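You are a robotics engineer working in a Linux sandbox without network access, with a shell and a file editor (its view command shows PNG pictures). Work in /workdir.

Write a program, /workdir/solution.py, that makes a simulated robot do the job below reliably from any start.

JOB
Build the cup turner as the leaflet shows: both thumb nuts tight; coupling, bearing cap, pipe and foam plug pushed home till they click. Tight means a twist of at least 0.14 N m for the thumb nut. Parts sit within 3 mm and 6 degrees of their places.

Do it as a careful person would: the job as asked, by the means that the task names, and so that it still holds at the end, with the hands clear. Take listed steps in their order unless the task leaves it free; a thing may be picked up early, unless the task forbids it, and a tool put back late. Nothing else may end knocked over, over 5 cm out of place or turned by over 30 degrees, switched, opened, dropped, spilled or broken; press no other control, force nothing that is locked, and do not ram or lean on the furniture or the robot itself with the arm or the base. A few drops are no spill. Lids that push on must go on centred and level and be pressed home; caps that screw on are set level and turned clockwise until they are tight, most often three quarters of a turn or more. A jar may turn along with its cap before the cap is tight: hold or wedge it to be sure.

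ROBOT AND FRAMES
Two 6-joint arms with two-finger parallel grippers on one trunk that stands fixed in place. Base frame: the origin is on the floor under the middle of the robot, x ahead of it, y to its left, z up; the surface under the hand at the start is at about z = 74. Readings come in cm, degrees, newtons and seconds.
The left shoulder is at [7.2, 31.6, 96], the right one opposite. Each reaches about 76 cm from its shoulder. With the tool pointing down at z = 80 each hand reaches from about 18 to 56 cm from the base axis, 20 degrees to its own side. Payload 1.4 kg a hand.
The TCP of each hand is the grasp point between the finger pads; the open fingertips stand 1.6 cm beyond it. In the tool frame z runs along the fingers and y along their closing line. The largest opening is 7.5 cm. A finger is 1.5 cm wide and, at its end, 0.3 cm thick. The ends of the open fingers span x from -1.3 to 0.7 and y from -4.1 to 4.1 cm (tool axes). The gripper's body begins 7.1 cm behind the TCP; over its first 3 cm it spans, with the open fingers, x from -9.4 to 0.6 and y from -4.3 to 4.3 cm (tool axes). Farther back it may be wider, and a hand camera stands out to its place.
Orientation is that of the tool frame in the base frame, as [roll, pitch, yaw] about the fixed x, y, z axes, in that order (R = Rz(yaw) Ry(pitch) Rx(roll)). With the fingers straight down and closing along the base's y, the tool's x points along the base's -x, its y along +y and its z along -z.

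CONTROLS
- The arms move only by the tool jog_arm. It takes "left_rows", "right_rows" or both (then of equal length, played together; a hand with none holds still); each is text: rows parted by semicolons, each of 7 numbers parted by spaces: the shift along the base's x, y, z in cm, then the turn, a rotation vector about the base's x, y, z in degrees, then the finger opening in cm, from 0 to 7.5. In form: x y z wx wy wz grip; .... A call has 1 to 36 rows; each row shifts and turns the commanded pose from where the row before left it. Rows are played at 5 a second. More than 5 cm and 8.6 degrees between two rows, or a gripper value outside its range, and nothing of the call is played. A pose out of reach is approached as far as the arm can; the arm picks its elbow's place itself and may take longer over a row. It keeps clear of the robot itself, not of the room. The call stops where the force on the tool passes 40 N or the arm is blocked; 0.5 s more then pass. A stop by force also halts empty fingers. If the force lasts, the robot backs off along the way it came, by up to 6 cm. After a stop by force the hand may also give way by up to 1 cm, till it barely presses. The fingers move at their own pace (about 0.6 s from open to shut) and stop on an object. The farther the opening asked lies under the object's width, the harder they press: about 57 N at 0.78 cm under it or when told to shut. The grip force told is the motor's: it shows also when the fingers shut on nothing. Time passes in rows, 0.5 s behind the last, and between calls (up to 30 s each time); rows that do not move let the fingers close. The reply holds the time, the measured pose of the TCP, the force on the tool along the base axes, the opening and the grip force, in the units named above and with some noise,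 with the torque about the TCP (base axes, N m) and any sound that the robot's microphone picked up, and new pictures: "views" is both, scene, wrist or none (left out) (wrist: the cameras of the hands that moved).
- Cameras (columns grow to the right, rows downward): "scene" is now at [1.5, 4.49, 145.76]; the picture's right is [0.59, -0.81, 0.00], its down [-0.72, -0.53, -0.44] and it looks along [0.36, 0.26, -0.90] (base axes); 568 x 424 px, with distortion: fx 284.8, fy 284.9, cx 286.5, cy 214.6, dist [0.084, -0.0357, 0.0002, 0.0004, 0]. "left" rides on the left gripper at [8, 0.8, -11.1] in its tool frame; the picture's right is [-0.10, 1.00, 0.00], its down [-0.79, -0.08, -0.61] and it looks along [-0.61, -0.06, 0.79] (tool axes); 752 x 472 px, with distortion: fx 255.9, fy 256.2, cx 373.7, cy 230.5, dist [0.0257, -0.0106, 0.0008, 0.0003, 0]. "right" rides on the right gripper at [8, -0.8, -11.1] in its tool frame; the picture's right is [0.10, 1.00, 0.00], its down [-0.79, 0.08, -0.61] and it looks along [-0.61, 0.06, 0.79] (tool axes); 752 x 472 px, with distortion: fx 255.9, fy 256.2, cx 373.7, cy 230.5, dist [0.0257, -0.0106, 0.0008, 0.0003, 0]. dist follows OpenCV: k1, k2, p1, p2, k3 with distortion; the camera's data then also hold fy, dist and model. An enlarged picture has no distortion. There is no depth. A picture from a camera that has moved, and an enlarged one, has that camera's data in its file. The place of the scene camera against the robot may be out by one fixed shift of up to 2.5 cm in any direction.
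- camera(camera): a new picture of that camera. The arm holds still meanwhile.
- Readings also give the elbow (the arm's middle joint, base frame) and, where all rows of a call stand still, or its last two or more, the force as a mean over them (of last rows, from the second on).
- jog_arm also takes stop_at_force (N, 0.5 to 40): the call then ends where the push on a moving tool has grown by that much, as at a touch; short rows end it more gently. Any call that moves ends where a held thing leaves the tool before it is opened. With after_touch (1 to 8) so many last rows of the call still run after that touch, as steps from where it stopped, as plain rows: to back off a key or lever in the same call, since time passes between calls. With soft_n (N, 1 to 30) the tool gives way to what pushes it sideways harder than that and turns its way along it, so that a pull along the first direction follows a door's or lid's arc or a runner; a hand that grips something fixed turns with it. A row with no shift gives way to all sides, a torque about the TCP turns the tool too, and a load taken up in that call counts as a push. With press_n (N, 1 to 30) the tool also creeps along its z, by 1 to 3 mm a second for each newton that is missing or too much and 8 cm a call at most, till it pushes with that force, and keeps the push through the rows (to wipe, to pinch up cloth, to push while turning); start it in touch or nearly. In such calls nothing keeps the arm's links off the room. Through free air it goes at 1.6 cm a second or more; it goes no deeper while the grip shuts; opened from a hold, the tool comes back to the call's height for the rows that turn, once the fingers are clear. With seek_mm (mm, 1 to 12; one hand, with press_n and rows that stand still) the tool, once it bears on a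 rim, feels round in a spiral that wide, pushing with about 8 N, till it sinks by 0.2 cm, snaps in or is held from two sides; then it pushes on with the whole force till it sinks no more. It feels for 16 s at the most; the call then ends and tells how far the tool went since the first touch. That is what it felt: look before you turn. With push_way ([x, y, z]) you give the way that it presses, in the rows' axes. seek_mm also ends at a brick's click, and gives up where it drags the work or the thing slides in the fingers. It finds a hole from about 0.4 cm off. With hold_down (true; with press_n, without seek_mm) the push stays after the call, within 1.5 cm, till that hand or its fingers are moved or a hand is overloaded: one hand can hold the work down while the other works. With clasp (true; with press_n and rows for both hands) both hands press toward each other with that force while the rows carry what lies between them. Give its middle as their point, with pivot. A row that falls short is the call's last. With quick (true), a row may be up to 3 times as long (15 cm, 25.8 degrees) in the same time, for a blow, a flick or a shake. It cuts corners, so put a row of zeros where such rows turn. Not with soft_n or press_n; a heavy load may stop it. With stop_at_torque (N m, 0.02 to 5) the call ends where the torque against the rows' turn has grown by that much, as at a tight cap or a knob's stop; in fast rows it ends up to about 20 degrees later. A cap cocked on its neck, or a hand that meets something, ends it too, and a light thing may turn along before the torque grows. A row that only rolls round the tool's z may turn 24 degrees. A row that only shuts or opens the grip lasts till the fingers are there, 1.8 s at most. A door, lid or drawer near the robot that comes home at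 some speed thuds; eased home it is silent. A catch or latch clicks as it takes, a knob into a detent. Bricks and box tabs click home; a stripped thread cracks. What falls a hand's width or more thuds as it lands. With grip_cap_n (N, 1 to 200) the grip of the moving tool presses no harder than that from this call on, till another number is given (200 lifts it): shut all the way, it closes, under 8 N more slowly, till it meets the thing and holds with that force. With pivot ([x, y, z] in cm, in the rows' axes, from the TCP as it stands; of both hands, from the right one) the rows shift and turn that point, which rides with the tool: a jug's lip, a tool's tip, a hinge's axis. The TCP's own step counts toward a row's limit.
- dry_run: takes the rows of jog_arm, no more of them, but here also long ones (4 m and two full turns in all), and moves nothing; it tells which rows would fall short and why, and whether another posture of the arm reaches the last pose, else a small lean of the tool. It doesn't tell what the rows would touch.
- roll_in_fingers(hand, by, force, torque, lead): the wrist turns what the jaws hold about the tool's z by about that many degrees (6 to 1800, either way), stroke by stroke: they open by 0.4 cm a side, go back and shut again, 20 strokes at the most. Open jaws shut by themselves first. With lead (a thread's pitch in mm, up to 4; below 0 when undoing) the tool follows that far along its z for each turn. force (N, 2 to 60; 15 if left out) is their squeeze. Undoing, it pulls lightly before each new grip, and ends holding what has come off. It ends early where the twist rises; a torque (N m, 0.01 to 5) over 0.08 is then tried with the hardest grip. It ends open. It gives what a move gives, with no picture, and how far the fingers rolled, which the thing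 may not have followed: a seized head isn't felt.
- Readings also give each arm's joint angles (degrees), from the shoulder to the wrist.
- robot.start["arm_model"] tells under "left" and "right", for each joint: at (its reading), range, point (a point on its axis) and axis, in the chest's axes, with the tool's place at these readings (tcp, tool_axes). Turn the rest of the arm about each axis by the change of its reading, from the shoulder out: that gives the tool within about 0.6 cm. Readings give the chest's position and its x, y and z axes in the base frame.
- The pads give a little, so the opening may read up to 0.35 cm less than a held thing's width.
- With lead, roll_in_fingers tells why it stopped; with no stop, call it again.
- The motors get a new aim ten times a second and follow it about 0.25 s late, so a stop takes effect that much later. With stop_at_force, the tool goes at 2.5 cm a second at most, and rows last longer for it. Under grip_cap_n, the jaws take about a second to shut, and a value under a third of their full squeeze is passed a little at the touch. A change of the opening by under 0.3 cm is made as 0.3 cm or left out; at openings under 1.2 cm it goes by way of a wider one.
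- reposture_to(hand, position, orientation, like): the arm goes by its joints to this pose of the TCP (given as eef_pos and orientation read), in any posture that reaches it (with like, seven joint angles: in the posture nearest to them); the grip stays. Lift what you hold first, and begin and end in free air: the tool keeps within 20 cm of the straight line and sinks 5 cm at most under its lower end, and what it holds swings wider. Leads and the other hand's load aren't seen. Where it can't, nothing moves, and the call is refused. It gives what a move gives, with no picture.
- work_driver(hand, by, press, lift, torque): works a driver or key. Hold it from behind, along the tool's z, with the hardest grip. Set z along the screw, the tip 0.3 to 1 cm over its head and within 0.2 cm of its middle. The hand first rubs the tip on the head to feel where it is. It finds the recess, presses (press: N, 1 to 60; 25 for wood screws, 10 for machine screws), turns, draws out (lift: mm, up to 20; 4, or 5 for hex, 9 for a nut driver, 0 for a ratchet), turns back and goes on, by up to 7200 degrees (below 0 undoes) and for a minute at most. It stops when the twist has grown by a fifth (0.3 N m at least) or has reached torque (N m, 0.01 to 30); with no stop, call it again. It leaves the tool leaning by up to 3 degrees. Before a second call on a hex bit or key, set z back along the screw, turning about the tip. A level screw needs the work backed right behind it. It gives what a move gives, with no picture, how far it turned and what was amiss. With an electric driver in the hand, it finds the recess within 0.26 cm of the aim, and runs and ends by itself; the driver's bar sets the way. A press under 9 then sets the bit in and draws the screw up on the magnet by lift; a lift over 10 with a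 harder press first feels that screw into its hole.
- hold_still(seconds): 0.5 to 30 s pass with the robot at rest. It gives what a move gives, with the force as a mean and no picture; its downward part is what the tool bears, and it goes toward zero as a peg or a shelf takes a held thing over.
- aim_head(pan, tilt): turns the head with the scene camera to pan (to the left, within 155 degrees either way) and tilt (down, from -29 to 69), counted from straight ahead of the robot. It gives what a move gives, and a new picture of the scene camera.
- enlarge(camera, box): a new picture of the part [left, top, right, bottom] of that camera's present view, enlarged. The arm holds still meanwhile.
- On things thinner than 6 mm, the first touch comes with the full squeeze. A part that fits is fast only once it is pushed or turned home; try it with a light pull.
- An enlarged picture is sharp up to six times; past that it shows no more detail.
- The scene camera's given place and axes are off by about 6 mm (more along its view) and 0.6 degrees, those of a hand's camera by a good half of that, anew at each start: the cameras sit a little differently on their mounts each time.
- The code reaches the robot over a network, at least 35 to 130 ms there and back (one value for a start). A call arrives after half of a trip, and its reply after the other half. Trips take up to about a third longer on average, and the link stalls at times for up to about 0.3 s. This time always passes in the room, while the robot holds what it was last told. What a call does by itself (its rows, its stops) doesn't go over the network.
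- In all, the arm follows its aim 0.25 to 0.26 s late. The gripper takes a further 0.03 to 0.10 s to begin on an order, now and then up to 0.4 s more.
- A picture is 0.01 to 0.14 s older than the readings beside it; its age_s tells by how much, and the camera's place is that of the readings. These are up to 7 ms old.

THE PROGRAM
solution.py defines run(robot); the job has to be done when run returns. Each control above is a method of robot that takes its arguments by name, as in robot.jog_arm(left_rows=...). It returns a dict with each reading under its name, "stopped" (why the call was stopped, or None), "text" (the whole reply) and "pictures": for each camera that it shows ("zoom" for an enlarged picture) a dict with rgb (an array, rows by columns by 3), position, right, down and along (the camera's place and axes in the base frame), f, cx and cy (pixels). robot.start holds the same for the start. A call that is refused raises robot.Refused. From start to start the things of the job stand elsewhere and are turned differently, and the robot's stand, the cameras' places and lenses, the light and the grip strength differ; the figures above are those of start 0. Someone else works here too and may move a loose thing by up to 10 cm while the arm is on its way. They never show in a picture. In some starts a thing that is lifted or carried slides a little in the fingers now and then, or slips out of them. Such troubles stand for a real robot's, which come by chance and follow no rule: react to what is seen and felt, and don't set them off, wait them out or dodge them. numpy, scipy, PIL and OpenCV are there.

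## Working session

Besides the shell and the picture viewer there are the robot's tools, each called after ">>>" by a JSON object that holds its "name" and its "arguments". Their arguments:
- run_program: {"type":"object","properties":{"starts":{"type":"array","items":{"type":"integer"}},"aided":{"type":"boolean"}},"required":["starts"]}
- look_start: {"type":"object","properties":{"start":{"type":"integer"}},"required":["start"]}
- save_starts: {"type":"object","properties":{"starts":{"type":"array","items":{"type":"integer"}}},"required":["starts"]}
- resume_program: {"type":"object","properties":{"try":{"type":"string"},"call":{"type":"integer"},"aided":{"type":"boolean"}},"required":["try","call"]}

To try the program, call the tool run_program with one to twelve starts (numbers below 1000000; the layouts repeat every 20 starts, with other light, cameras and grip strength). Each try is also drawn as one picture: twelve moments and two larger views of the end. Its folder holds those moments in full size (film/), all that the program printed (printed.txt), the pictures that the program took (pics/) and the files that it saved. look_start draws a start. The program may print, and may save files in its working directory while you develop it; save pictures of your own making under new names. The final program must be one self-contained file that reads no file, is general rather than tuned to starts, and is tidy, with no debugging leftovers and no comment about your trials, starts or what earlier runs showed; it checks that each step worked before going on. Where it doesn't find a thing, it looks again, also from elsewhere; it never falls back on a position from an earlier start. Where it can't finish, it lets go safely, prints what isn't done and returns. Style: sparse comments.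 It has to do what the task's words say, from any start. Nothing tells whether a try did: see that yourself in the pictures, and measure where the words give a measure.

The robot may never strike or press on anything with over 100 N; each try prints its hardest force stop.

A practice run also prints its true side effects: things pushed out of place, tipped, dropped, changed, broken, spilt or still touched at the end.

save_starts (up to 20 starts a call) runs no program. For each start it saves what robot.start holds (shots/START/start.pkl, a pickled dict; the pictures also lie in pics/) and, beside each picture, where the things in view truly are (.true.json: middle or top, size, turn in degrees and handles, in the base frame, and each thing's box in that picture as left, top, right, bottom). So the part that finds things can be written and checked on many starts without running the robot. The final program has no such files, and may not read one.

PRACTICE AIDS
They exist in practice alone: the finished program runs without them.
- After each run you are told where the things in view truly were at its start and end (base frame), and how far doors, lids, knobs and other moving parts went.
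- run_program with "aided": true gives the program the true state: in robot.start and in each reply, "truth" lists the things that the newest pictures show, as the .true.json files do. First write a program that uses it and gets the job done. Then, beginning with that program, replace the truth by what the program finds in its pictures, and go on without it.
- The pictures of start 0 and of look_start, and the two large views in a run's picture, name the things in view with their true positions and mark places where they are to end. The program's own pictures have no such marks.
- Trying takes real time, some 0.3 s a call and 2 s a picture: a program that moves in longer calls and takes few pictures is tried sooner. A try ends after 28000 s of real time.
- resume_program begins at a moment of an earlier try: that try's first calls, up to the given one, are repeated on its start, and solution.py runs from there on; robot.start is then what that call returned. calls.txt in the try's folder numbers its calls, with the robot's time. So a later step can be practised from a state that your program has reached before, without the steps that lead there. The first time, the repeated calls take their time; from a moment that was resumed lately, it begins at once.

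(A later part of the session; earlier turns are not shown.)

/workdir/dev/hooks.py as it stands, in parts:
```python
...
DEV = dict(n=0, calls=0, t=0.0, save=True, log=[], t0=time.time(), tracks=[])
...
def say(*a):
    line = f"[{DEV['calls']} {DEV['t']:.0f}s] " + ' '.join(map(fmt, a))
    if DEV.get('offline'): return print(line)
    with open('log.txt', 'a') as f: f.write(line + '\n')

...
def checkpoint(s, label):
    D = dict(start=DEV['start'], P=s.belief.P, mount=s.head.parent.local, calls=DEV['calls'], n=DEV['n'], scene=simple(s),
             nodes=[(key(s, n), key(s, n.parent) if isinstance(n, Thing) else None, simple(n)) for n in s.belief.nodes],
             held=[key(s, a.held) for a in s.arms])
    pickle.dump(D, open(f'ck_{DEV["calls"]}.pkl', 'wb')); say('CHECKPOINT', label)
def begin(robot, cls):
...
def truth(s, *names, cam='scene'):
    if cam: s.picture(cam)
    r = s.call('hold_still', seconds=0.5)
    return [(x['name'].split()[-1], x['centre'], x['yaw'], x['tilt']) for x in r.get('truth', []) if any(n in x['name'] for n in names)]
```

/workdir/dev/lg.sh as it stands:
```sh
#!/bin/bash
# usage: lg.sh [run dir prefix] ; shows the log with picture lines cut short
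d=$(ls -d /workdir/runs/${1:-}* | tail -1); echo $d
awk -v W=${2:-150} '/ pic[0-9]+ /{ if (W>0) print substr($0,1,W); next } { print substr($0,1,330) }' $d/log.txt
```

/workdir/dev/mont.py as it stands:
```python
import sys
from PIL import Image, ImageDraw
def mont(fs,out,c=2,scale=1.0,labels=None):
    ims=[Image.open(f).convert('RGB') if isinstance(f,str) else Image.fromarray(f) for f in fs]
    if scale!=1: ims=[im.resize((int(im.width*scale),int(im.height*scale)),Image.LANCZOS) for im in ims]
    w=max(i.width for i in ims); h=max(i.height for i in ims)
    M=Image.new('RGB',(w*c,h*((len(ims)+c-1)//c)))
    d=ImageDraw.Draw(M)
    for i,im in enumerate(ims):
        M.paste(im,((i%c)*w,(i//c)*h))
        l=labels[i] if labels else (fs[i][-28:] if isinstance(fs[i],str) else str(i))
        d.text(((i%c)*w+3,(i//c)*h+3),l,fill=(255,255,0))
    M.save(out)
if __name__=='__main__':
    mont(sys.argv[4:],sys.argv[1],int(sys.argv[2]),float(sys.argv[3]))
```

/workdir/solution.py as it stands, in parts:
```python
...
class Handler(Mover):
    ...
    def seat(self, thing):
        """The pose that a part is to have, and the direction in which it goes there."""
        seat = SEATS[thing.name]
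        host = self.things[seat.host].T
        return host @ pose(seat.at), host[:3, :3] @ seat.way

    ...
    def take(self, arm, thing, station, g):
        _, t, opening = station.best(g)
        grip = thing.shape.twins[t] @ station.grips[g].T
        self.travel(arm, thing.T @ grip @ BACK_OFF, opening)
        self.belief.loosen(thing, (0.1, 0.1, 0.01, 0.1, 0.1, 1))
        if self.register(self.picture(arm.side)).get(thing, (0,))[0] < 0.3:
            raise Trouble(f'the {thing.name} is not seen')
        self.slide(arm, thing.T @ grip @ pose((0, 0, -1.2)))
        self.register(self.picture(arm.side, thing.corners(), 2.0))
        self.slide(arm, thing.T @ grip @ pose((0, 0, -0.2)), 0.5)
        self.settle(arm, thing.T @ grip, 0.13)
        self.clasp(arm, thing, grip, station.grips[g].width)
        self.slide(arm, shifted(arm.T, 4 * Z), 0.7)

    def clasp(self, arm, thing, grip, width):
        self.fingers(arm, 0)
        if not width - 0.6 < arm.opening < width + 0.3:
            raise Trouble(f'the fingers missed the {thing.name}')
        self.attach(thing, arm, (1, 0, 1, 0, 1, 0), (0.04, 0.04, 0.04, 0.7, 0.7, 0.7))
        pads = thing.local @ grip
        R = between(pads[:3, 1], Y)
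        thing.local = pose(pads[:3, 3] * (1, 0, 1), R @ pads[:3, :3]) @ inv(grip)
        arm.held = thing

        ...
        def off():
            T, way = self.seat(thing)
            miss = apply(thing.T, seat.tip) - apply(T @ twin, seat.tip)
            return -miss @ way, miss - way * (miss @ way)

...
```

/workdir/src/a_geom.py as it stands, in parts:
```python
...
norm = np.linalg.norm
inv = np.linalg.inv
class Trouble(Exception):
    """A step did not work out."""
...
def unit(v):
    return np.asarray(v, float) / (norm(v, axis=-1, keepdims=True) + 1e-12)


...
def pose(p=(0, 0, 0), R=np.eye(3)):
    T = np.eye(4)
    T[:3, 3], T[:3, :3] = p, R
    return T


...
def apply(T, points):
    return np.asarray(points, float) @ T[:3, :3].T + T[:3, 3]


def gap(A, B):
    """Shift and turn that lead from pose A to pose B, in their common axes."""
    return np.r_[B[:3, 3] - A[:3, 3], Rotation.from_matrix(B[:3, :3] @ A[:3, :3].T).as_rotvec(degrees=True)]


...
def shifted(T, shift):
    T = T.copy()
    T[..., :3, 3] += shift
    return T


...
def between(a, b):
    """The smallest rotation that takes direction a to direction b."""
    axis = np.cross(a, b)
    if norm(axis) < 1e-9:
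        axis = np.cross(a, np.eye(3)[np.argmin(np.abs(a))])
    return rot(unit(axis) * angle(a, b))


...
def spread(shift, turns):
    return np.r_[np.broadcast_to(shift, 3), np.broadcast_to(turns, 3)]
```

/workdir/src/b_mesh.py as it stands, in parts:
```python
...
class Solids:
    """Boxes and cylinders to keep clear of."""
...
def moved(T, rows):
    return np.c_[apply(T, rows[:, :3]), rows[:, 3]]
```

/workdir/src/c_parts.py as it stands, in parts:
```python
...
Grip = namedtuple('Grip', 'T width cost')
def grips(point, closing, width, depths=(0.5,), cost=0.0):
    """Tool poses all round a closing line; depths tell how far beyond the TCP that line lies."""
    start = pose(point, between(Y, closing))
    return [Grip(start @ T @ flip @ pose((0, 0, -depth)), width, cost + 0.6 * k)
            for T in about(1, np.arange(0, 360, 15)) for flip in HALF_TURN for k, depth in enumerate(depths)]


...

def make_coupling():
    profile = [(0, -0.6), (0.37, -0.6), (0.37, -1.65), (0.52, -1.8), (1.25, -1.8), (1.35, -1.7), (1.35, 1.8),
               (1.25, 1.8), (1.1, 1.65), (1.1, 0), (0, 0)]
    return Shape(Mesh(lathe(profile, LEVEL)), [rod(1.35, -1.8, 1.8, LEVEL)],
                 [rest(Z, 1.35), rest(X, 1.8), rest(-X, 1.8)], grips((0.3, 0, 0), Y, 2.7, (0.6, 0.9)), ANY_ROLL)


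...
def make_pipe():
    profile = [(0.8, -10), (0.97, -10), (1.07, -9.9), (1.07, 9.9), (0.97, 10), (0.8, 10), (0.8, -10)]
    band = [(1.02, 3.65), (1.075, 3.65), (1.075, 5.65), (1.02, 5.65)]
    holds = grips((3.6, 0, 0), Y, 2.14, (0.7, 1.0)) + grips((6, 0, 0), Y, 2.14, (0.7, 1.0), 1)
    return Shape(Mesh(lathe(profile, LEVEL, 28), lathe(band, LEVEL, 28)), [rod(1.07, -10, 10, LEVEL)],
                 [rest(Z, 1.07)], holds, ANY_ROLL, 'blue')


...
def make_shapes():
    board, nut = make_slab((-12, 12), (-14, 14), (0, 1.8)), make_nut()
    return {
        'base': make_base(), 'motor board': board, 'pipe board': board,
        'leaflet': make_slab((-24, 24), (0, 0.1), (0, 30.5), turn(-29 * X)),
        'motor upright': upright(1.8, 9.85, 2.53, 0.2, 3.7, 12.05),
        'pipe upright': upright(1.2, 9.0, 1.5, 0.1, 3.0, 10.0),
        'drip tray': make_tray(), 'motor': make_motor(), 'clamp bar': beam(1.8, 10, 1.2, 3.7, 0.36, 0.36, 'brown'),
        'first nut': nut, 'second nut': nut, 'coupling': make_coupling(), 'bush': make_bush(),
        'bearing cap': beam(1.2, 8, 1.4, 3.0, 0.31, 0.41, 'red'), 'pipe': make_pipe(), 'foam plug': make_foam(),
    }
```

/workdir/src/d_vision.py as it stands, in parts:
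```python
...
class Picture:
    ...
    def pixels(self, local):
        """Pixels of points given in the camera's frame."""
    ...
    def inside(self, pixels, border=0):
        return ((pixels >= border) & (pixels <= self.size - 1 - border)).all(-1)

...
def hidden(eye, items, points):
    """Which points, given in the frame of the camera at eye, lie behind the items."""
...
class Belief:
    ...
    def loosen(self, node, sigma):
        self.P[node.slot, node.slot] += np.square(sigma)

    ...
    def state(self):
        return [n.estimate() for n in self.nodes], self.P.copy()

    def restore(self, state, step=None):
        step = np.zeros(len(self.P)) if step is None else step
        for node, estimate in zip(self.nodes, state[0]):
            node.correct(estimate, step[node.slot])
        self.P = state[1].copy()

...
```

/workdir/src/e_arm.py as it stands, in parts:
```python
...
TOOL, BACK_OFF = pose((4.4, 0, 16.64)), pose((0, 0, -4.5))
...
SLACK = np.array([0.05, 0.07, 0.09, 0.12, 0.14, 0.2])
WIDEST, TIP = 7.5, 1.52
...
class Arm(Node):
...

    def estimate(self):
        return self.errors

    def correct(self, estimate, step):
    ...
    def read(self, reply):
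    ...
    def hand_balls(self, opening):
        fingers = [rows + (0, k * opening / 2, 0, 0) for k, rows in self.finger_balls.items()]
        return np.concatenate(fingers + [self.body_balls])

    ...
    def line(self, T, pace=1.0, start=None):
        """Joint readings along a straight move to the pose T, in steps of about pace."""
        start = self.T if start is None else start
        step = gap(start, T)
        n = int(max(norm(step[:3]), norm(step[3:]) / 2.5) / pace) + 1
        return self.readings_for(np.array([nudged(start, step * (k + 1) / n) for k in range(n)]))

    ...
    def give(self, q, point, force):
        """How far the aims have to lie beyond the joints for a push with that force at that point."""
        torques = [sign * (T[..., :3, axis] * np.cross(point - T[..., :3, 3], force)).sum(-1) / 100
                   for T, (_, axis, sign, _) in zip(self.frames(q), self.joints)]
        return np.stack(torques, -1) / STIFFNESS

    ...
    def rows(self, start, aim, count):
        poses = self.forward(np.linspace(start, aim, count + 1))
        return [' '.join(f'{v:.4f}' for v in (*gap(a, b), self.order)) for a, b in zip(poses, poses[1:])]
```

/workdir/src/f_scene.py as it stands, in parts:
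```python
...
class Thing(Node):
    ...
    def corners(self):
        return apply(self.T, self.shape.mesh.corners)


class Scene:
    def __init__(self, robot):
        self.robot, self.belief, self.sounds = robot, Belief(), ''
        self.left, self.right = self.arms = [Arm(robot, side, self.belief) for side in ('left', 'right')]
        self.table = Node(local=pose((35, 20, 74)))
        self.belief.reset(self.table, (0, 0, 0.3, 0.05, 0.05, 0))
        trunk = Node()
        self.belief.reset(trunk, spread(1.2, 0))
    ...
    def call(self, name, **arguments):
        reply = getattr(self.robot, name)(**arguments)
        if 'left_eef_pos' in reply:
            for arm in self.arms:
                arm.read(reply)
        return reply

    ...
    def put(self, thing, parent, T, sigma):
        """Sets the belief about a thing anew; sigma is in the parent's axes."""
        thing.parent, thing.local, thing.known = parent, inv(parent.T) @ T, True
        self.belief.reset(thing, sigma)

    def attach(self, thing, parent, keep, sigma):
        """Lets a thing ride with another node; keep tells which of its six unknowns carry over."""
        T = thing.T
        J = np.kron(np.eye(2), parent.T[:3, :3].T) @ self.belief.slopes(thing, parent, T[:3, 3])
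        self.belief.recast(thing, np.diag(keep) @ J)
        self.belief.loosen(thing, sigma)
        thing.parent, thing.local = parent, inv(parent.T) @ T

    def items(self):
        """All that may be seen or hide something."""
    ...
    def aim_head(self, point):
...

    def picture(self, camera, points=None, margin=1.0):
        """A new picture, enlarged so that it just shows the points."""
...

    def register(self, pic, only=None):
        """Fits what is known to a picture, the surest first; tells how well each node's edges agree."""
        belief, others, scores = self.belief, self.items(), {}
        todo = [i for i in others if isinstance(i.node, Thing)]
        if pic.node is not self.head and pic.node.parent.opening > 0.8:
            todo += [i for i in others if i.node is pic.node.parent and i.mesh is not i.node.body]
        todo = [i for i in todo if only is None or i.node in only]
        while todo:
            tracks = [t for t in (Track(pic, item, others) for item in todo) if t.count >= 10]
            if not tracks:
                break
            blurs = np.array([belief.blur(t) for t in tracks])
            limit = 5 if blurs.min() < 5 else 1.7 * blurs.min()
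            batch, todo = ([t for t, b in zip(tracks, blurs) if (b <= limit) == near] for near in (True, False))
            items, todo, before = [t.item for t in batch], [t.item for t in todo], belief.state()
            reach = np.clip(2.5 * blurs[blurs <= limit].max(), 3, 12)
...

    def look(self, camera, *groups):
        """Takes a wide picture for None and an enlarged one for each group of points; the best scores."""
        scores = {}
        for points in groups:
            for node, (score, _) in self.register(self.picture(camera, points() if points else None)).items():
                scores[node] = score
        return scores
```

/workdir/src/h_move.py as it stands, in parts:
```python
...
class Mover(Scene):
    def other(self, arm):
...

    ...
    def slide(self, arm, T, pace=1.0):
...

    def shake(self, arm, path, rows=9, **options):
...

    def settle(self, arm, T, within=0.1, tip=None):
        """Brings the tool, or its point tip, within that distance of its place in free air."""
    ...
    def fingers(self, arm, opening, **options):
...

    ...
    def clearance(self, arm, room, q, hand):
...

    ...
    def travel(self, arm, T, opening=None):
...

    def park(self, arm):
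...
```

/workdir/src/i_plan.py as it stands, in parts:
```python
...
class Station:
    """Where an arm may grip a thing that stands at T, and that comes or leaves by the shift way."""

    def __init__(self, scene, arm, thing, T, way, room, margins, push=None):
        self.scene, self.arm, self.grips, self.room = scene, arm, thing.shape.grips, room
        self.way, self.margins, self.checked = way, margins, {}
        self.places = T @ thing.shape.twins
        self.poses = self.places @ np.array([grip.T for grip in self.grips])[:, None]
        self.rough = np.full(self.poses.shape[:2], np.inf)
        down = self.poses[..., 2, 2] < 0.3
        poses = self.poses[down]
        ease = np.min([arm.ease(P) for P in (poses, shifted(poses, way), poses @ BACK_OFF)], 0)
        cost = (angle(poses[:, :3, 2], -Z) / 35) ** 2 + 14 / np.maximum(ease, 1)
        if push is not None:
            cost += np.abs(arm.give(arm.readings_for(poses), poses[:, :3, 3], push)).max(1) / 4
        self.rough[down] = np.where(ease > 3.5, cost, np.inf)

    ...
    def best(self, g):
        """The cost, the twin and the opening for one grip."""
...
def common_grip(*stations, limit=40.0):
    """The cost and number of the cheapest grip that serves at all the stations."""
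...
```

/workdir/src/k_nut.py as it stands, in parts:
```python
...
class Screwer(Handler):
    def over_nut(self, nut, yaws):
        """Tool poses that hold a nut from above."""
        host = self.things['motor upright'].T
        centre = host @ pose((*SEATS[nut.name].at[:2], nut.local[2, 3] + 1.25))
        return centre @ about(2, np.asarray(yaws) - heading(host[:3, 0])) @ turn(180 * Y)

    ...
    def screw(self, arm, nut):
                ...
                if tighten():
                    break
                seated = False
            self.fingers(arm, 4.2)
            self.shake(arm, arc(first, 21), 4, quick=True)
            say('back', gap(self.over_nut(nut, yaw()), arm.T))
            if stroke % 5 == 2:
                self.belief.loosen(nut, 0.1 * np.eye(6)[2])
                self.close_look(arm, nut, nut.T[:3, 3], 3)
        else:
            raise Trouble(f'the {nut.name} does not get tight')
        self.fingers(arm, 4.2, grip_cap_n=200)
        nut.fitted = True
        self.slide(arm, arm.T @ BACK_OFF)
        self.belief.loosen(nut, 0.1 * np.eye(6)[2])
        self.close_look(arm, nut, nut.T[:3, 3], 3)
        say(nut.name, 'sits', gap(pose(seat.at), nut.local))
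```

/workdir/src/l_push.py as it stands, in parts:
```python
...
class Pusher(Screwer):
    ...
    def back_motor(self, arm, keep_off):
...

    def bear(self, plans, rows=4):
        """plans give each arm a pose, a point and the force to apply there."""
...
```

View /tmp/m.png

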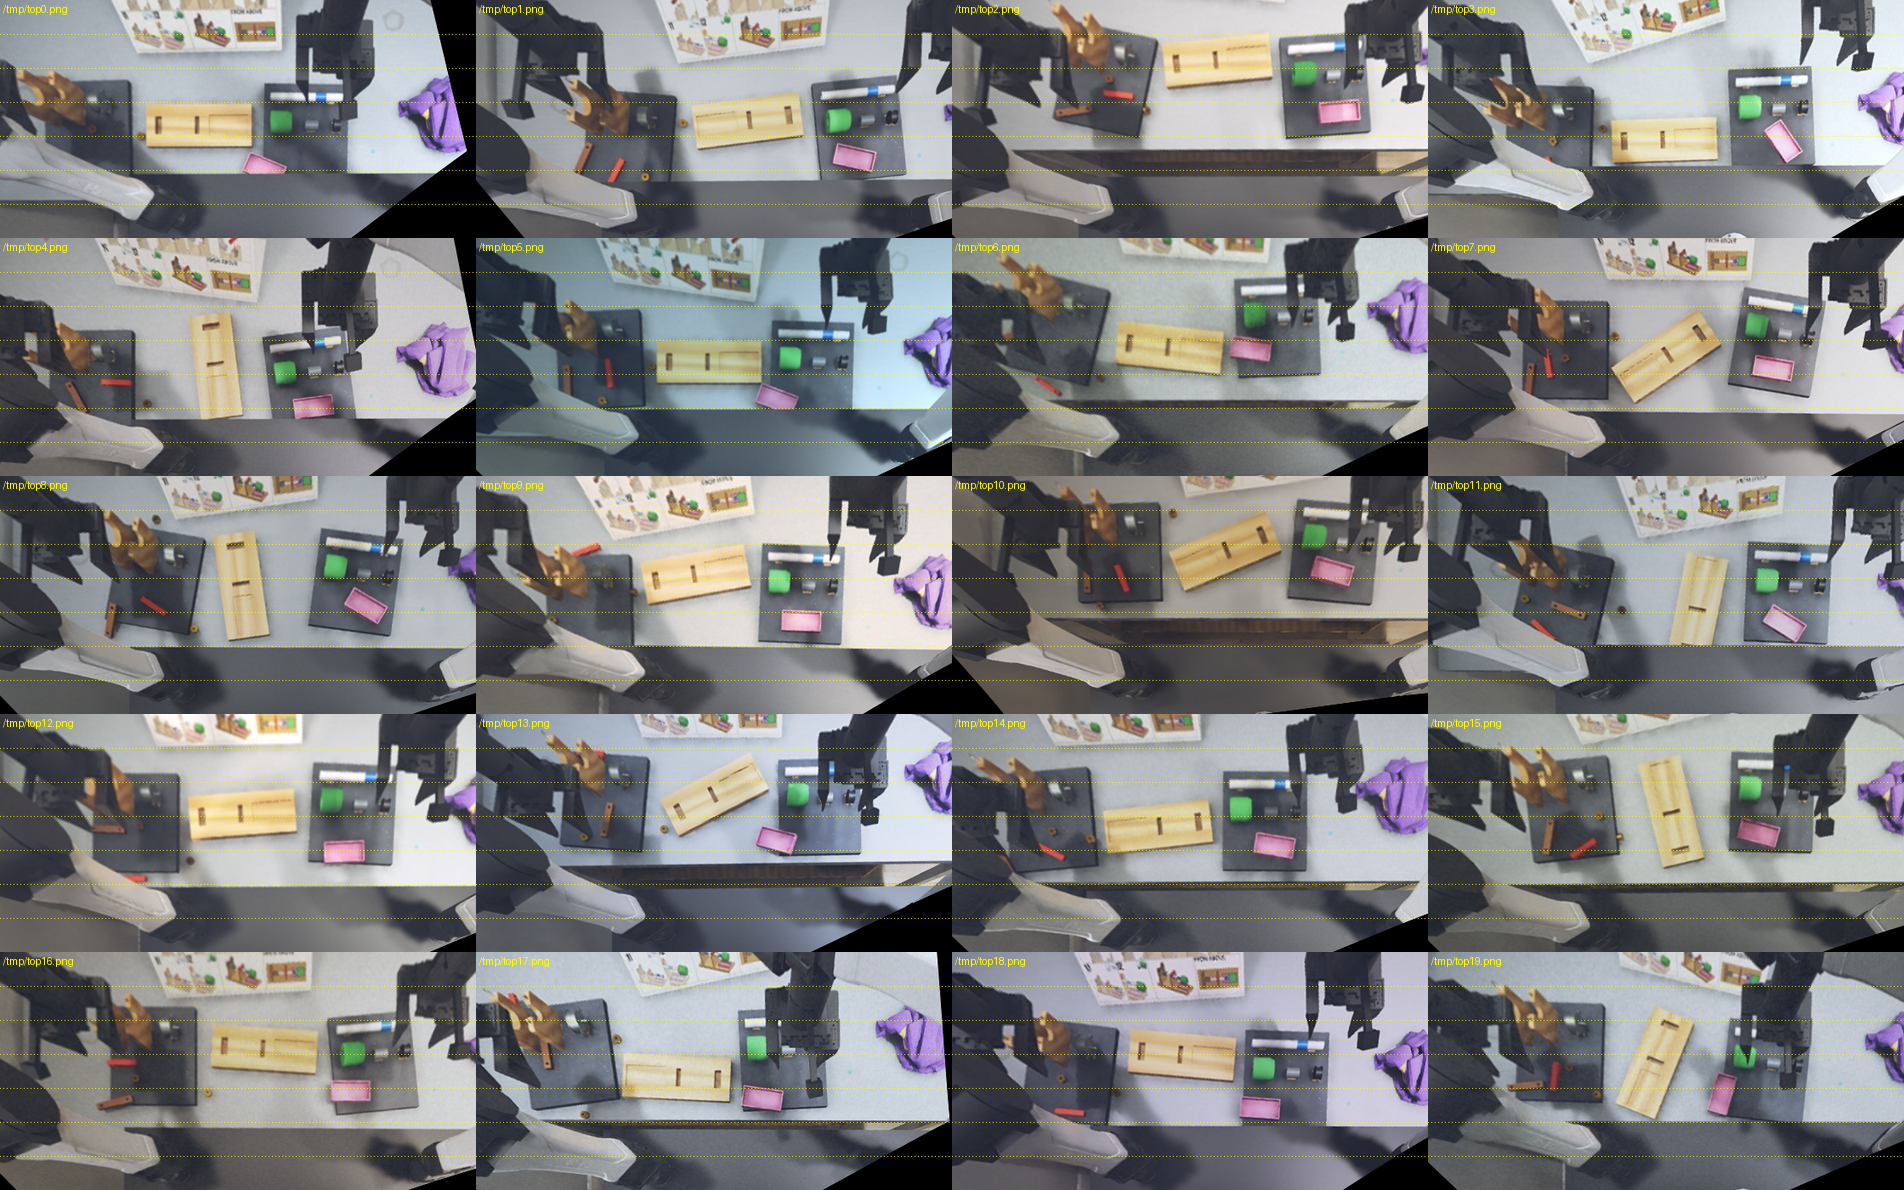

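```bash
cd /workdir; python - <<'EOF'
p='/workdir/src/e_arm.py'; s=open(p).read()
s=s.replace("(*gap(a, b), self.order)","(*gap(a, b), min(self.order, WIDEST))")
s=s.replace("""    def estimate(self):
        return self.errors
""","""    def play(self):
        return np.r_[np.zeros(9), 2 * SLACK]

    def estimate(self):
        return self.errors
""")
open(p,'w').write(s)

p='/workdir/src/f_scene.py'; s=open(p).read()
s=s.replace("""        return apply(self.T, self.shape.mesh.corners)
""","""        return apply(self.T, self.shape.mesh.corners)

    def play(self):
        \"\"\"How far it may have given way since it was last seen.\"\"\"
        if isinstance(self.parent, Arm):
            return np.array([0.3, 0.03, 0.3, 1, 6, 1])
        if self.fitted:
            return np.array([0.08, 0.03, 0.03, 0.3, 2.5, 0.3]) if 'upright' in self.name else spread(0.06, 1)
        return np.array([0.3, 0.3, 0.03, 0.3, 0.3, 12 / self.shape.mesh.radius]) * ('board' not in self.name)
""")
s=s.replace("""        if 'left_eef_pos' in reply:
""","""        self.sounds += reply.get('heard') or ''
        if 'left_eef_pos' in reply:
""")
s=s.replace("""    def register(self, pic, only=None):
        \"\"\"Fits what""","""    def register(self, pic):
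        \"\"\"Corrects the belief by a picture; what is not where it should be is sought again a little farther off.\"\"\"
        before = self.belief.state()
        first = self.match(pic)
        poor = [n for n, (score, count) in first.items() if isinstance(n, Thing) and score < 0.32 and count >= 25]
        if not poor:
            return first
        after, loose = self.belief.state(), set()
        for node in poor + [pic.node.parent]:
            while isinstance(node, (Thing, Arm)):
                loose.add(node)
                node = node.parent
        self.belief.restore(before)
        for node in loose:
            self.belief.loosen(node, node.play())
        second = self.match(pic)
        gains = {n: second.get(n, (0,))[0] - score for n, (score, count) in first.items() if count >= 25}
        if max(gains[n] for n in poor) > 0.12 and sum(gains.values()) > 0.1:
            return second
        self.belief.restore(after)
        return first

    def match(self, pic):
        \"\"\"Fits what""")
s=s.replace("""        todo = [i for i in todo if only is None or i.node in only]
""","")
s=s[:s.index("    def look(self, camera, *groups):")].rstrip()+"\n"
open(p,'w').write(s)

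p='/workdir/src/i_plan.py'; s=open(p).read()
s=s.replace("""    def __init__(self, scene, arm, thing, T, way, room, margins, push=None):
        self.scene, self.arm, self.grips, self.room = scene, arm, thing.shape.grips, room
        self.way, self.margins, self.checked = way, margins, {}
        self.places = T @ thing.shape.twins
""","""    def __init__(self, arm, grips, places, way, room, margins, push=None):
        self.arm, self.grips, self.places, self.room = arm, grips, places, room
        self.way, self.margins, self.checked = way, margins, {}
""").replace("Where an arm may grip a thing that stands at T, and","Where an arm may grip a thing that stands at one of the places, and")
open(p,'w').write(s)
EOF
cat > src/j_hand.py <<'EOF'


# ---------------------------------------------------------------- taking and placing

# gates: how far short of its seat a part's tip meets something. proud: how far short it stays under a light push.
Seat = namedtuple('Seat', 'host at way gates tip proud', defaults=[0])
SEATS = {
    'motor upright': Seat('base', (-11.5, 0, 2.1), -Z, [1.5], (0, 0, -1.5)),
    'pipe upright': Seat('base', (-0.5, 0, 2.1), -Z, [1.5], (0, 0, -1.5)),
    'drip tray': Seat('base', (8.49, 0, 2.6), -Z, [0.4], (0, 0, -0.9)),
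    'motor': Seat('motor upright', (0.02, 0, 7.5), -Z, [3.4], (0, 0, 0)),
    'clamp bar': Seat('motor upright', (0, 0, 10.5), -Z, [2.15], (0, 0, -0.6)),
    'first nut': Seat('motor upright', (0, 3.7, 11.75), -Z, [0.96], (0, 0, -0.65), 0.62),
    'second nut': Seat('motor upright', (0, -3.7, 11.75), -Z, [0.96], (0, 0, -0.65), 0.62),
    'coupling': Seat('motor', (3.35, 0, 0), -X, [1.25], (-1.8, 0, 0), 0.95),
    'bush': Seat('pipe upright', (0, 0, 7.5), -Z, [2.3], (0, 0, 0)),
    'bearing cap': Seat('pipe upright', (0, 0, 9.7), -Z, [1.0], (0, 0, -0.7), 0.7),
    'pipe': Seat('coupling', (10, 0, 0), -X, [8.55, 1.8], (-10, 0, 0), 1.5),
    'foam plug': Seat('pipe', (9, 0, 0), -X, [3.8], (-2.8, 0, 0), 3.4),
}
CUBE = np.array(list(itertools.product((-1, 1), repeat=3)))


class Handler(Mover):
    def __init__(self, robot):
        super().__init__(robot)
        for shape in {thing.shape for thing in self.things.values()}:
            own, kept = Solids(shape.blocks), []
            for grip in shape.grips:
                hand = self.left.hand_balls(grip.width + 0.8)
                hand[hand[:, 2] < -3, 3] += 0.1
                if own.clearance(moved(grip.T, hand)) > 0.15:
                    kept.append(grip)
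            shape.grips = kept

    def seat(self, thing):
        """The pose that a part is to have, and the direction in which it goes there."""
        seat = SEATS[thing.name]
        host = self.things[seat.host].T
        if thing.name == 'pipe':
            host = pose(host[:3, 3], between(host[:3, 0], self.things['bush'].T[:3, 3] - host[:3, 3]) @ host[:3, :3])
        return host @ pose(seat.at), host[:3, :3] @ seat.way

    def source(self, arm, thing):
        room = self.room(arm, (thing, self.other(arm)))
        return Station(arm, thing.shape.grips, thing.T @ thing.shape.twins, 4 * Z, room, (1.1, 0.5))

    def target(self, arm, thing, grips):
        (T, way), seat, room = self.seat(thing), SEATS[thing.name], self.room(arm, (thing, self.other(arm)))
        push = 16 * way if seat.proud and 'nut' not in thing.name else None
        return Station(arm, grips, T @ thing.shape.twins, -way * (seat.gates[0] + 2), room, (0.45,), push)

    def close_look(self, camera, point, radius):
        return self.register(self.picture(camera, point + radius * CUBE, 0))

    def in_view(self, camera, point, radius):
        """Whether the camera has a fair sight of what lies around the point."""
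        lens = self.lenses[camera]
        local = apply(inv(lens.node.T), point + 0.6 * radius * CUBE)
        if local[:, 2].min() < 3 or not lens.inside(lens.pixels(local)).all():
            return False
        return hidden(lens.node.T, self.items(), local - radius * unit(local)).mean() < 0.6

    def take(self, arm, thing, grip, width, opening):
        """Closes the fingers on a thing, with the tool at the pose grip in the thing's frame."""
        self.travel(arm, thing.T @ grip @ BACK_OFF, opening)
        self.belief.loosen(thing, thing.play() / 3)
        if self.register(self.picture(arm.side)).get(thing, (0,))[0] < 0.3:
            raise Trouble(f'the {thing.name} is not seen')
        self.slide(arm, thing.T @ grip @ pose((0, 0, -1.2)))
        self.register(self.picture(arm.side, thing.corners(), 2.0))
        self.slide(arm, thing.T @ grip @ pose((0, 0, -0.2)), 0.5)
        self.settle(arm, thing.T @ grip, 0.13)
        self.fingers(arm, 0)
        say('gripped', thing.name, width, arm.opening, gap(thing.T @ grip, arm.T))
        if not width - 0.6 - 1.5 * (thing.name == 'foam plug') < arm.opening < width + 0.3:
            raise Trouble(f'the fingers missed the {thing.name}')
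        self.attach(thing, arm, (1, 0, 1, 0, 1, 0), (0.04, 0.04, 0.04, 0.7, 0.7, 0.7))
        pads = thing.local @ grip
        thing.local = pose(pads[:3, 3] * (1, 0, 1), between(pads[:3, 1], Y) @ pads[:3, :3]) @ inv(grip)
        arm.held, arm.width = thing, width

    def fitting(self, arm, thing):
        """The twin with which the held part suits its seat best, and the opening for letting go there."""
        return self.target(arm, thing, [Grip(inv(thing.local), arm.width, 0)]).best(0)[1:]

    def short(self, thing):
        """How far the part's tip is from its seat: along the way in, and to the side."""
        (T, way), tip = self.seat(thing), SEATS[thing.name].tip
        miss = apply(T, tip) - apply(thing.T, tip)
        return miss @ way, norm(np.cross(miss, way))

    def offered(self, thing, twin, short):
        """The tool's pose with the held part that far short of its seat."""
        T, way = self.seat(thing)
        return shifted(T @ thing.shape.twins[twin], -way * short) @ inv(thing.local)

    def insert(self, arm, thing, twin):
        """Feeds the held part into its seat with a light push."""
        seat = SEATS[thing.name]
        for gate, end in zip(seat.gates, [g + 0.6 for g in seat.gates[1:]] + [seat.proud]):
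            for attempt in range(5):
                self.slide(arm, self.offered(thing, twin, gate + 0.5), 0.6)
                tip = apply(thing.T, seat.tip)
                own = self.in_view(arm.side, tip, 1)
                self.close_look(arm.side, tip, 3 if own else 30)
                if not own or attempt:
                    for camera in (self.other(arm).side, 'scene'):
                        if self.in_view(camera, tip, 2):
                            self.close_look(camera, tip, 5)
                self.settle(arm, self.offered(thing, twin, gate + 0.35), 0.08, apply(thing.T, seat.tip))
                say('before', self.short(thing))
                path = arm.line(self.offered(thing, twin, end - 0.15), max(0.2, (gate - end) / 20))
                force = self.seat(thing)[1] * (3 if end == seat.proud else 0.7)
                self.shake(arm, path + np.linspace(0, 1, len(path))[:, None] * arm.give(path[-1], arm.T[:3, 3], force), 5)
                say('after', self.short(thing), arm.force)
                if self.short(thing)[0] < end + min(0.25 + 0.1 * (gate - end - 0.5), 1):
                    break
            else:
                raise Trouble(f'the {thing.name} does not go in')

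    def release(self, arm, thing, opening):
        self.shake(arm, arm.q[None], 3)
        self.fingers(arm, opening)
        arm.held, thing.fitted = None, True
        self.put(thing, self.things[SEATS[thing.name].host], self.seat(thing)[0], spread(0.1, 1.5))
        self.slide(arm, arm.T @ BACK_OFF, 0.8)
        self.register(self.picture(arm.side))
        say(thing.name, 'sits', gap(pose(SEATS[thing.name].at), thing.local))

    def fetch(self, thing):
        plans = []
        for arm in self.arms:
            stations = self.source(arm, thing), self.target(arm, thing, thing.shape.grips)
            plans.append((*common_grip(*stations), arm, stations))
        cost, g, arm, (source, target) = min(plans, key=lambda plan: plan[0])
        say(thing.name, 'plan', [p[0] for p in plans], g is not None and (source.grips[g].T[:3, 3], source.poses[g, source.best(g)[1]][:3, 2], target.poses[g, target.best(g)[1]][:3, 2], source.best(g), target.best(g)))
        self.park(self.other(arm))
        grip, (_, twin, opening) = source.grips[g], source.best(g)
        self.take(arm, thing, thing.shape.twins[twin] @ grip.T, grip.width, opening)
        self.slide(arm, shifted(arm.T, 4 * Z), 0.7)
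        return arm

    def bring(self, arm, thing):
        twin, opening = self.fitting(arm, thing)
        self.travel(arm, self.offered(thing, twin, SEATS[thing.name].gates[0] + 2))
        self.belief.loosen(thing, thing.play() / 4)
        self.register(self.picture(arm.side))
        return twin, opening
EOF
python - <<'EOF'
p='/workdir/src/k_nut.py'; s=open(p).read()
s=s.replace("self.close_look(arm, nut, nut.T[:3, 3], 3)","self.close_look(arm.side, nut.T[:3, 3], 3)")
open(p,'w').write(s)
p='/workdir/src/c_parts.py'; s=open(p).read()
s=s.replace("grips((3.6, 0, 0), Y, 2.14, (0.7, 1.0)) + grips((6, 0, 0), Y, 2.14, (0.7, 1.0), 1)","grips((1, 0, 0), Y, 2.14, (0.7, 1.0)) + grips((4, 0, 0), Y, 2.14, (0.7, 1.0), 1.5)")
open(p,'w').write(s)
p='/workdir/src/l_push.py'; s=open(p).read()
s+='''
    def press(self, arm, thing, twin, brace=None):
        """Pushes the held part ever harder, while the other hand keeps pace, till it clicks."""
        way, T = self.seat(thing)[1], arm.T

        def plans(force):
            out = {arm: (T, thing.T[:3, 3], force * way)}
            if brace:
                against = min(6 + 1.3 * force, 31) if brace.way[2] else force - 1
                out[brace.arm] = (brace.node.T @ brace.T, apply(brace.node.T, brace.point),
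                                  brace.node.T[:3, :3] @ brace.way * against * (force > 0))
            return out

        self.sounds, force = '', 3
        for _ in range(45):
            short = self.short(thing)[0]
            T = self.offered(thing, twin, short - 0.12)
            stopped = self.bear(plans(force))
            say('press', force, self.short(thing), arm.force, brace and brace.arm.force, gap(T, arm.T), brace and gap(brace.node.T @ brace.T, brace.arm.T), DEV.get('spy', lambda: '')())
            clicked = 'snap' in self.sounds or 'click' in self.sounds
            if clicked or stopped or force > 32 or short < -2:
                break
            force += 2 if short - self.short(thing)[0] < 0.3 else 0
        T = arm.T
        if not stopped:
            for share in (0.6, 0.25, 0):
                self.bear(plans(share * force), 2)
        return clicked

    def unbrace(self, brace):
        arm = brace.arm
        self.slide(arm, shifted(arm.T, -3 * brace.node.T[:3, :3] @ brace.way))
'''
open(p,'w').write(s)
EOF
cat > dev/t3.py <<'EOF'
def main(robot):
    s = begin(robot, Pusher); T = s.things
    L, R = s.arms; c = T['coupling']; MU = T['motor upright']
    L.held = None; c.fitted = True
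    s.put(MU, T['base'], s.seat(MU)[0], spread(0.04, 0.5)); s.put(T['motor'], MU, s.seat(T['motor'])[0], spread(0.06, 0.5))
    s.put(c, T['motor'], s.seat(c)[0], (0.2, 0.03, 0.03, 0, 0.5, 0.5))
    s.slide(R, shifted(R.T, 3 * Z))
    s.slide(L, shifted(L.T @ BACK_OFF, -1 * Y))
    s.register(s.picture('left')); s.close_look('left', c.T[:3, 3], 4)
    say('coupling', gap(pose(SEATS['coupling'].at), c.local), truth(s, 'coupling', 'upright', 'geared', cam=None))
    b = T['bush']
    arm = s.fetch(b); twin, opening = s.bring(arm, b); s.insert(arm, b, twin); s.release(arm, b, opening)
    say(truth(s, 'bush', 'upright', cam=None))
    checkpoint(s, 'bush in')
    for name, keys in (('pipe', ('banded', 'upright', 'base', 'coupling')), ('foam plug', ('foam', 'banded', 'upright', 'base'))):
        p = T[name]
        arm = s.fetch(p); twin, opening = s.bring(arm, p)
        brace = s.back_motor(s.other(arm), ())
        checkpoint(s, name + ' ready')
        s.aim_head(T['bush'].T[:3, 3])
        s.insert(arm, p, twin)
        s.picture('scene')
        DEV['spy'] = lambda: truth(s, *keys, cam=None)
        say(s.press(arm, p, twin, brace))
        s.unbrace(brace)
        s.release(arm, p, opening)
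        say(truth(s, *keys, 'bush'))
        checkpoint(s, name + ' in')
EOF
sed -i 's/print substr($0,1,330)/print substr($0,1,420)/' dev/lg.sh
python dev/build.py hooks t3 "RESUME=('023_start0',337)"
```

```text
1716 lines
```

>>> {"name": "resume_program", "arguments": {"try": "023_start0", "call": 337, "aided": true}}

```text
start 0: the program ran to its end; ended at 831 s after 52 calls; force stops 0; side effects: ct bush is still touched; picture: runs/025_start0/film.png
truly, at the start (base frame, cm): turner base middle [32.5, 30.0, 75.0], turned -90.0 degrees; motor upright middle [37.2, 70.3, 81.0], turned -89.0 degrees; pipe upright middle [37.4, 63.3, 80.0], turned -89.0 degrees; drip tray middle [19.7, 11.2, 76.7], turned 67.0 degrees; geared motor middle [37.6, 55.2, 79.0], turned 97.0 degrees; clamp bar middle [45.1, 72.1, 76.4], turned -4.0 degrees; bearing bush middle [31.6, -8.9, 77.6], turned -95.0 degrees; thumb nut middle [31.1, 59.6, 76.4], turned 131.0 degrees; thumb nut middle [29.8, 47.2, 74.6], turned 6.0 degrees; shaft coupling middle [31.8, -1.8, 77.1], turned 89.0 degrees; bearing cap middle [19.9, 66.8, 76.4], turned 180.0 degrees; banded pipe middle [39.8, -0.5, 76.8], turned -95.0 degrees; green foam plug middle [31.9, 6.4, 78.6], turned -91.0 degrees; motor parts board middle [31.4, 62.2, 75.4], turned -89.0 degrees; pipe parts board middle [30.3, -0.3, 75.0], turned -91.0 degrees; purple t-shirt middle [35.1, -39.0, 76.8], its own corners (two of the hem, then the upper outer ends) [[33.3, -45.3, 74.2], [42.0, -42.4, 74.2], [44.7, -39.4, 74.1], [26.9, -43.4, 74.1]], the middle of its top edge [37.2, -29.0, 74.2], 20% lying open
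truly, at the end (base frame, cm): turner base middle [32.4, 30.1, 75.0], turned -90.0 degrees; motor upright middle [32.3, 41.6, 81.3], turned -90.0 degrees; pipe upright middle [32.4, 30.4, 80.4], turned -90.0 degrees; drip tray middle [32.5, 21.7, 76.6], turned -90.0 degrees; geared motor middle [32.4, 40.9, 83.6], turned 153.0 degrees; clamp bar middle [32.3, 41.7, 86.6], turned -90.0 degrees; bearing bush middle [32.4, 30.3, 85.8], turned -176.0 degrees; thumb nut middle [36.0, 41.6, 87.8], turned 115.0 degrees; thumb nut middle [28.6, 41.6, 87.8], turned -98.0 degrees; shaft coupling middle [32.4, 38.3, 83.5], turned 51.0 degrees; bearing cap middle [19.9, 66.8, 76.4], turned -178.0 degrees; banded pipe middle [39.8, -0.5, 76.9], turned 179.0 degrees; green foam plug middle [31.9, 6.4, 78.7], turned 179.0 degrees; cup turner leaflet middle [64.1, 27.6, 87.3], turned -89.0 degrees; pipe parts board middle [30.3, -0.3, 75.0], turned -91.0 degrees; motor parts board middle [31.4, 62.2, 75.4], turned -89.0 degrees
n, opening = s.bring(arm, b); s.insert(arm, b, twin); s.release(arm, b, opening)
                                                       ~~~~~~~~^^^^^^^^^^^^^^
  File "solution.py", line 1370, in insert
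    raise Trouble(f'the {thing.name} does not go in')
<run_path>.Trouble: the bush does not go in

done 224s real, cpu 23
```

```bash
cd /workdir; dev/lg.sh 025 200
```

```text
/workdir/runs/025_start0
[337 0s] resumed [-0.01  0.03  0.07 -0.1   0.   -0.01]
[337 0s] resumed [-0.01 -0.01  0.06 -0.05 -0.   -0.01]
[340 711s]   pic50 left x1.0 1.0s base:0.64/91(0.04) PB:0.54/16(0.06) MU:0.75/34(0.04) PU:0.53/58(0.04) tray:0.50/40(0.05) motor:0.43/52(0.08) bar:0.62/81(0.08) n1:0.40/58(0.09) n2:0.51/55(0.10) coup:
[341 711s]   pic51 left x2.9 2.9s L:0.59/218 base:0.54/37(0.08) PU:0.54/90(0.07) coup:0.76/45(0.07) MU:0.73/52(0.07) motor:0.64/156(0.15) bar:0.60/242(0.08) n1:0.41/171(0.17) n2:0.45/167(0.19)
[342 716s] coupling [-0.02 -0.01  0.   -0.    0.05 -0.04] ((upright (32.30 41.60 81.30) -90.00 0) (upright (32.40 30.60 80.30) -90.00 0) (motor (32.40 40.90 83.60) 147.00 90) (coupling (32.40 38.30 83.50) 57.00 92))
[342 716s] bush plan (1.84 inf) ([ 0.   -0.35  1.25] [ 0.25 -0.01 -0.97] [-0.02 -0.   -1.  ] (0.86 44 4.02) (0.98 42 2.72))
[346 734s]   pic52 left x1.0 0.4s base:0.66/36(0.45) PB:0.82/138(0.33) tray:0.65/27(0.43) bush:0.40/54(0.28) pipe:0.48/85(0.30) foam:0.63/98(0.30) L:0.69/127
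[348 736s]   pic53 left x3.6 0.3s PB:0.80/108(0.07) pipe:0.56/58(0.07) L:0.52/200 bush:0.39/262(0.12)
[354 748s] gripped bush 1.82 1.78 [ 0.01  0.03 -0.07 -0.05  0.03  0.02]
[357 756s]   pic54 left x1.0 2.6s base:0.60/243(0.08) MB:0.86/39(0.15) PB:0.83/146(0.15) MU:0.63/78(0.11) PU:0.65/89(0.08) tray:0.56/169(0.11) motor:0.62/52(0.14) bar:0.57/107(0.13) n1:0.42/52(0.16) n
[359 760s]   pic55 left x2.9 0.4s base:0.70/155(0.07) PU:0.49/209(0.07) tray:0.58/224(0.06) coup:0.52/133(0.07) bush:0.65/200(0.09) L:0.68/219
[363 771s] before (2.61 0.02)
[364 776s] after (2.05 0.37) [-1.2  0.1 18.3]
[366 777s]   pic56 left x2.9 0.4s base:0.67/152(0.09) PU:0.57/220(0.08) tray:0.61/241(0.10) coup:0.56/136(0.05) bush:0.65/203(0.01) L:0.67/218
[367 777s]   pic57 scene x6.0 2.2s MB:0.70/18(0.06) bush:0.51/120(0.09) base:0.64/165(0.05) MU:0.62/105(0.05) PU:0.71/150(0.05) tray:0.77/145(0.06) motor:0.27/71(0.06) bar:0.48/99(0.12) coup:0.53/101(
[369 785s] before (2.68 0.03)
[370 789s] after (2.08 0.30) [ 0.7 -0.5 18.1]
[372 790s]   pic58 left x2.9 0.4s base:0.71/154(0.08) PU:0.48/217(0.08) tray:0.65/238(0.05) coup:0.51/133(0.09) bush:0.66/197(0.00) L:0.67/218
[373 790s]   pic59 scene x6.0 1.9s base:0.64/165(0.01) MB:0.67/10(0.02) MU:0.62/108(0.01) PU:0.70/152(0.01) tray:0.77/146(0.01) motor:0.27/73(0.02) bar:0.47/102(0.01) n1:0.50/43(0.01) n2:0.35/63(0.02)
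[377 803s] before (2.64 0.04)
[378 807s] after (2.03 0.43) [ 1.   0.1 18.6]
[380 808s]   pic60 left x2.9 0.4s base:0.71/153(0.04) PU:0.51/216(0.04) tray:0.68/240(0.03) coup:0.51/139(0.04) bush:0.64/201(0.00) L:0.67/219
[381 808s]   pic61 scene x6.0 1.9s base:0.64/164(0.00) MU:0.63/107(0.01) PU:0.71/148(0.00) tray:0.77/143(0.00) motor:0.24/71(0.01) bar:0.46/100(0.01) n1:0.54/47(0.01) n2:0.36/64(0.01) coup:0.55/102(0.
[382 813s] before (2.67 0.03)
[383 818s] after (2.01 0.34) [ 0.2 -0.5 17.9]
[385 819s]   pic62 left x2.9 0.4s base:0.68/155(0.02) PU:0.50/215(0.02) tray:0.71/239(0.02) coup:0.54/134(0.03) bush:0.64/199(0.00) L:0.68/216
[386 819s]   pic63 scene x6.0 1.8s base:0.63/163(0.00) MU:0.63/109(0.00) PU:0.72/149(0.00) tray:0.77/143(0.00) motor:0.24/73(0.00) bar:0.46/101(0.00) n1:0.55/46(0.00) n2:0.36/62(0.00) coup:0.53/102(0.
[388 827s] before (2.64 0.06)
[389 831s] after (2.01 0.40) [ 0.1 -0.1 17.4]
[389 831s] Traceback (most recent call last):
  File "solution.py", line 1674, in run
    main(robot)
    ~~~~^^^^^^^
  File "solution.py", line 1698, in main
    arm = s.fetch(b); twin, opening = s.bring(arm, b); s.insert(arm, b, twin); s.release(arm, b, opening)
                                                       ~~~~~~~~^^^^^^^^^^^^^^
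  File "solution.py", line 1370, in insert
    raise Trouble(f'the {thing.name} does not go in')
<run_path>.Trouble: the bush does not go in
```

```bash
cd /workdir; python dev/mont.py /tmp/m.png 2 1 runs/025_start0/v053.jpg runs/025_start0/v055.jpg runs/025_start0/v057.jpg runs/025_start0/film/11*.png
```

```text
(no output)
```

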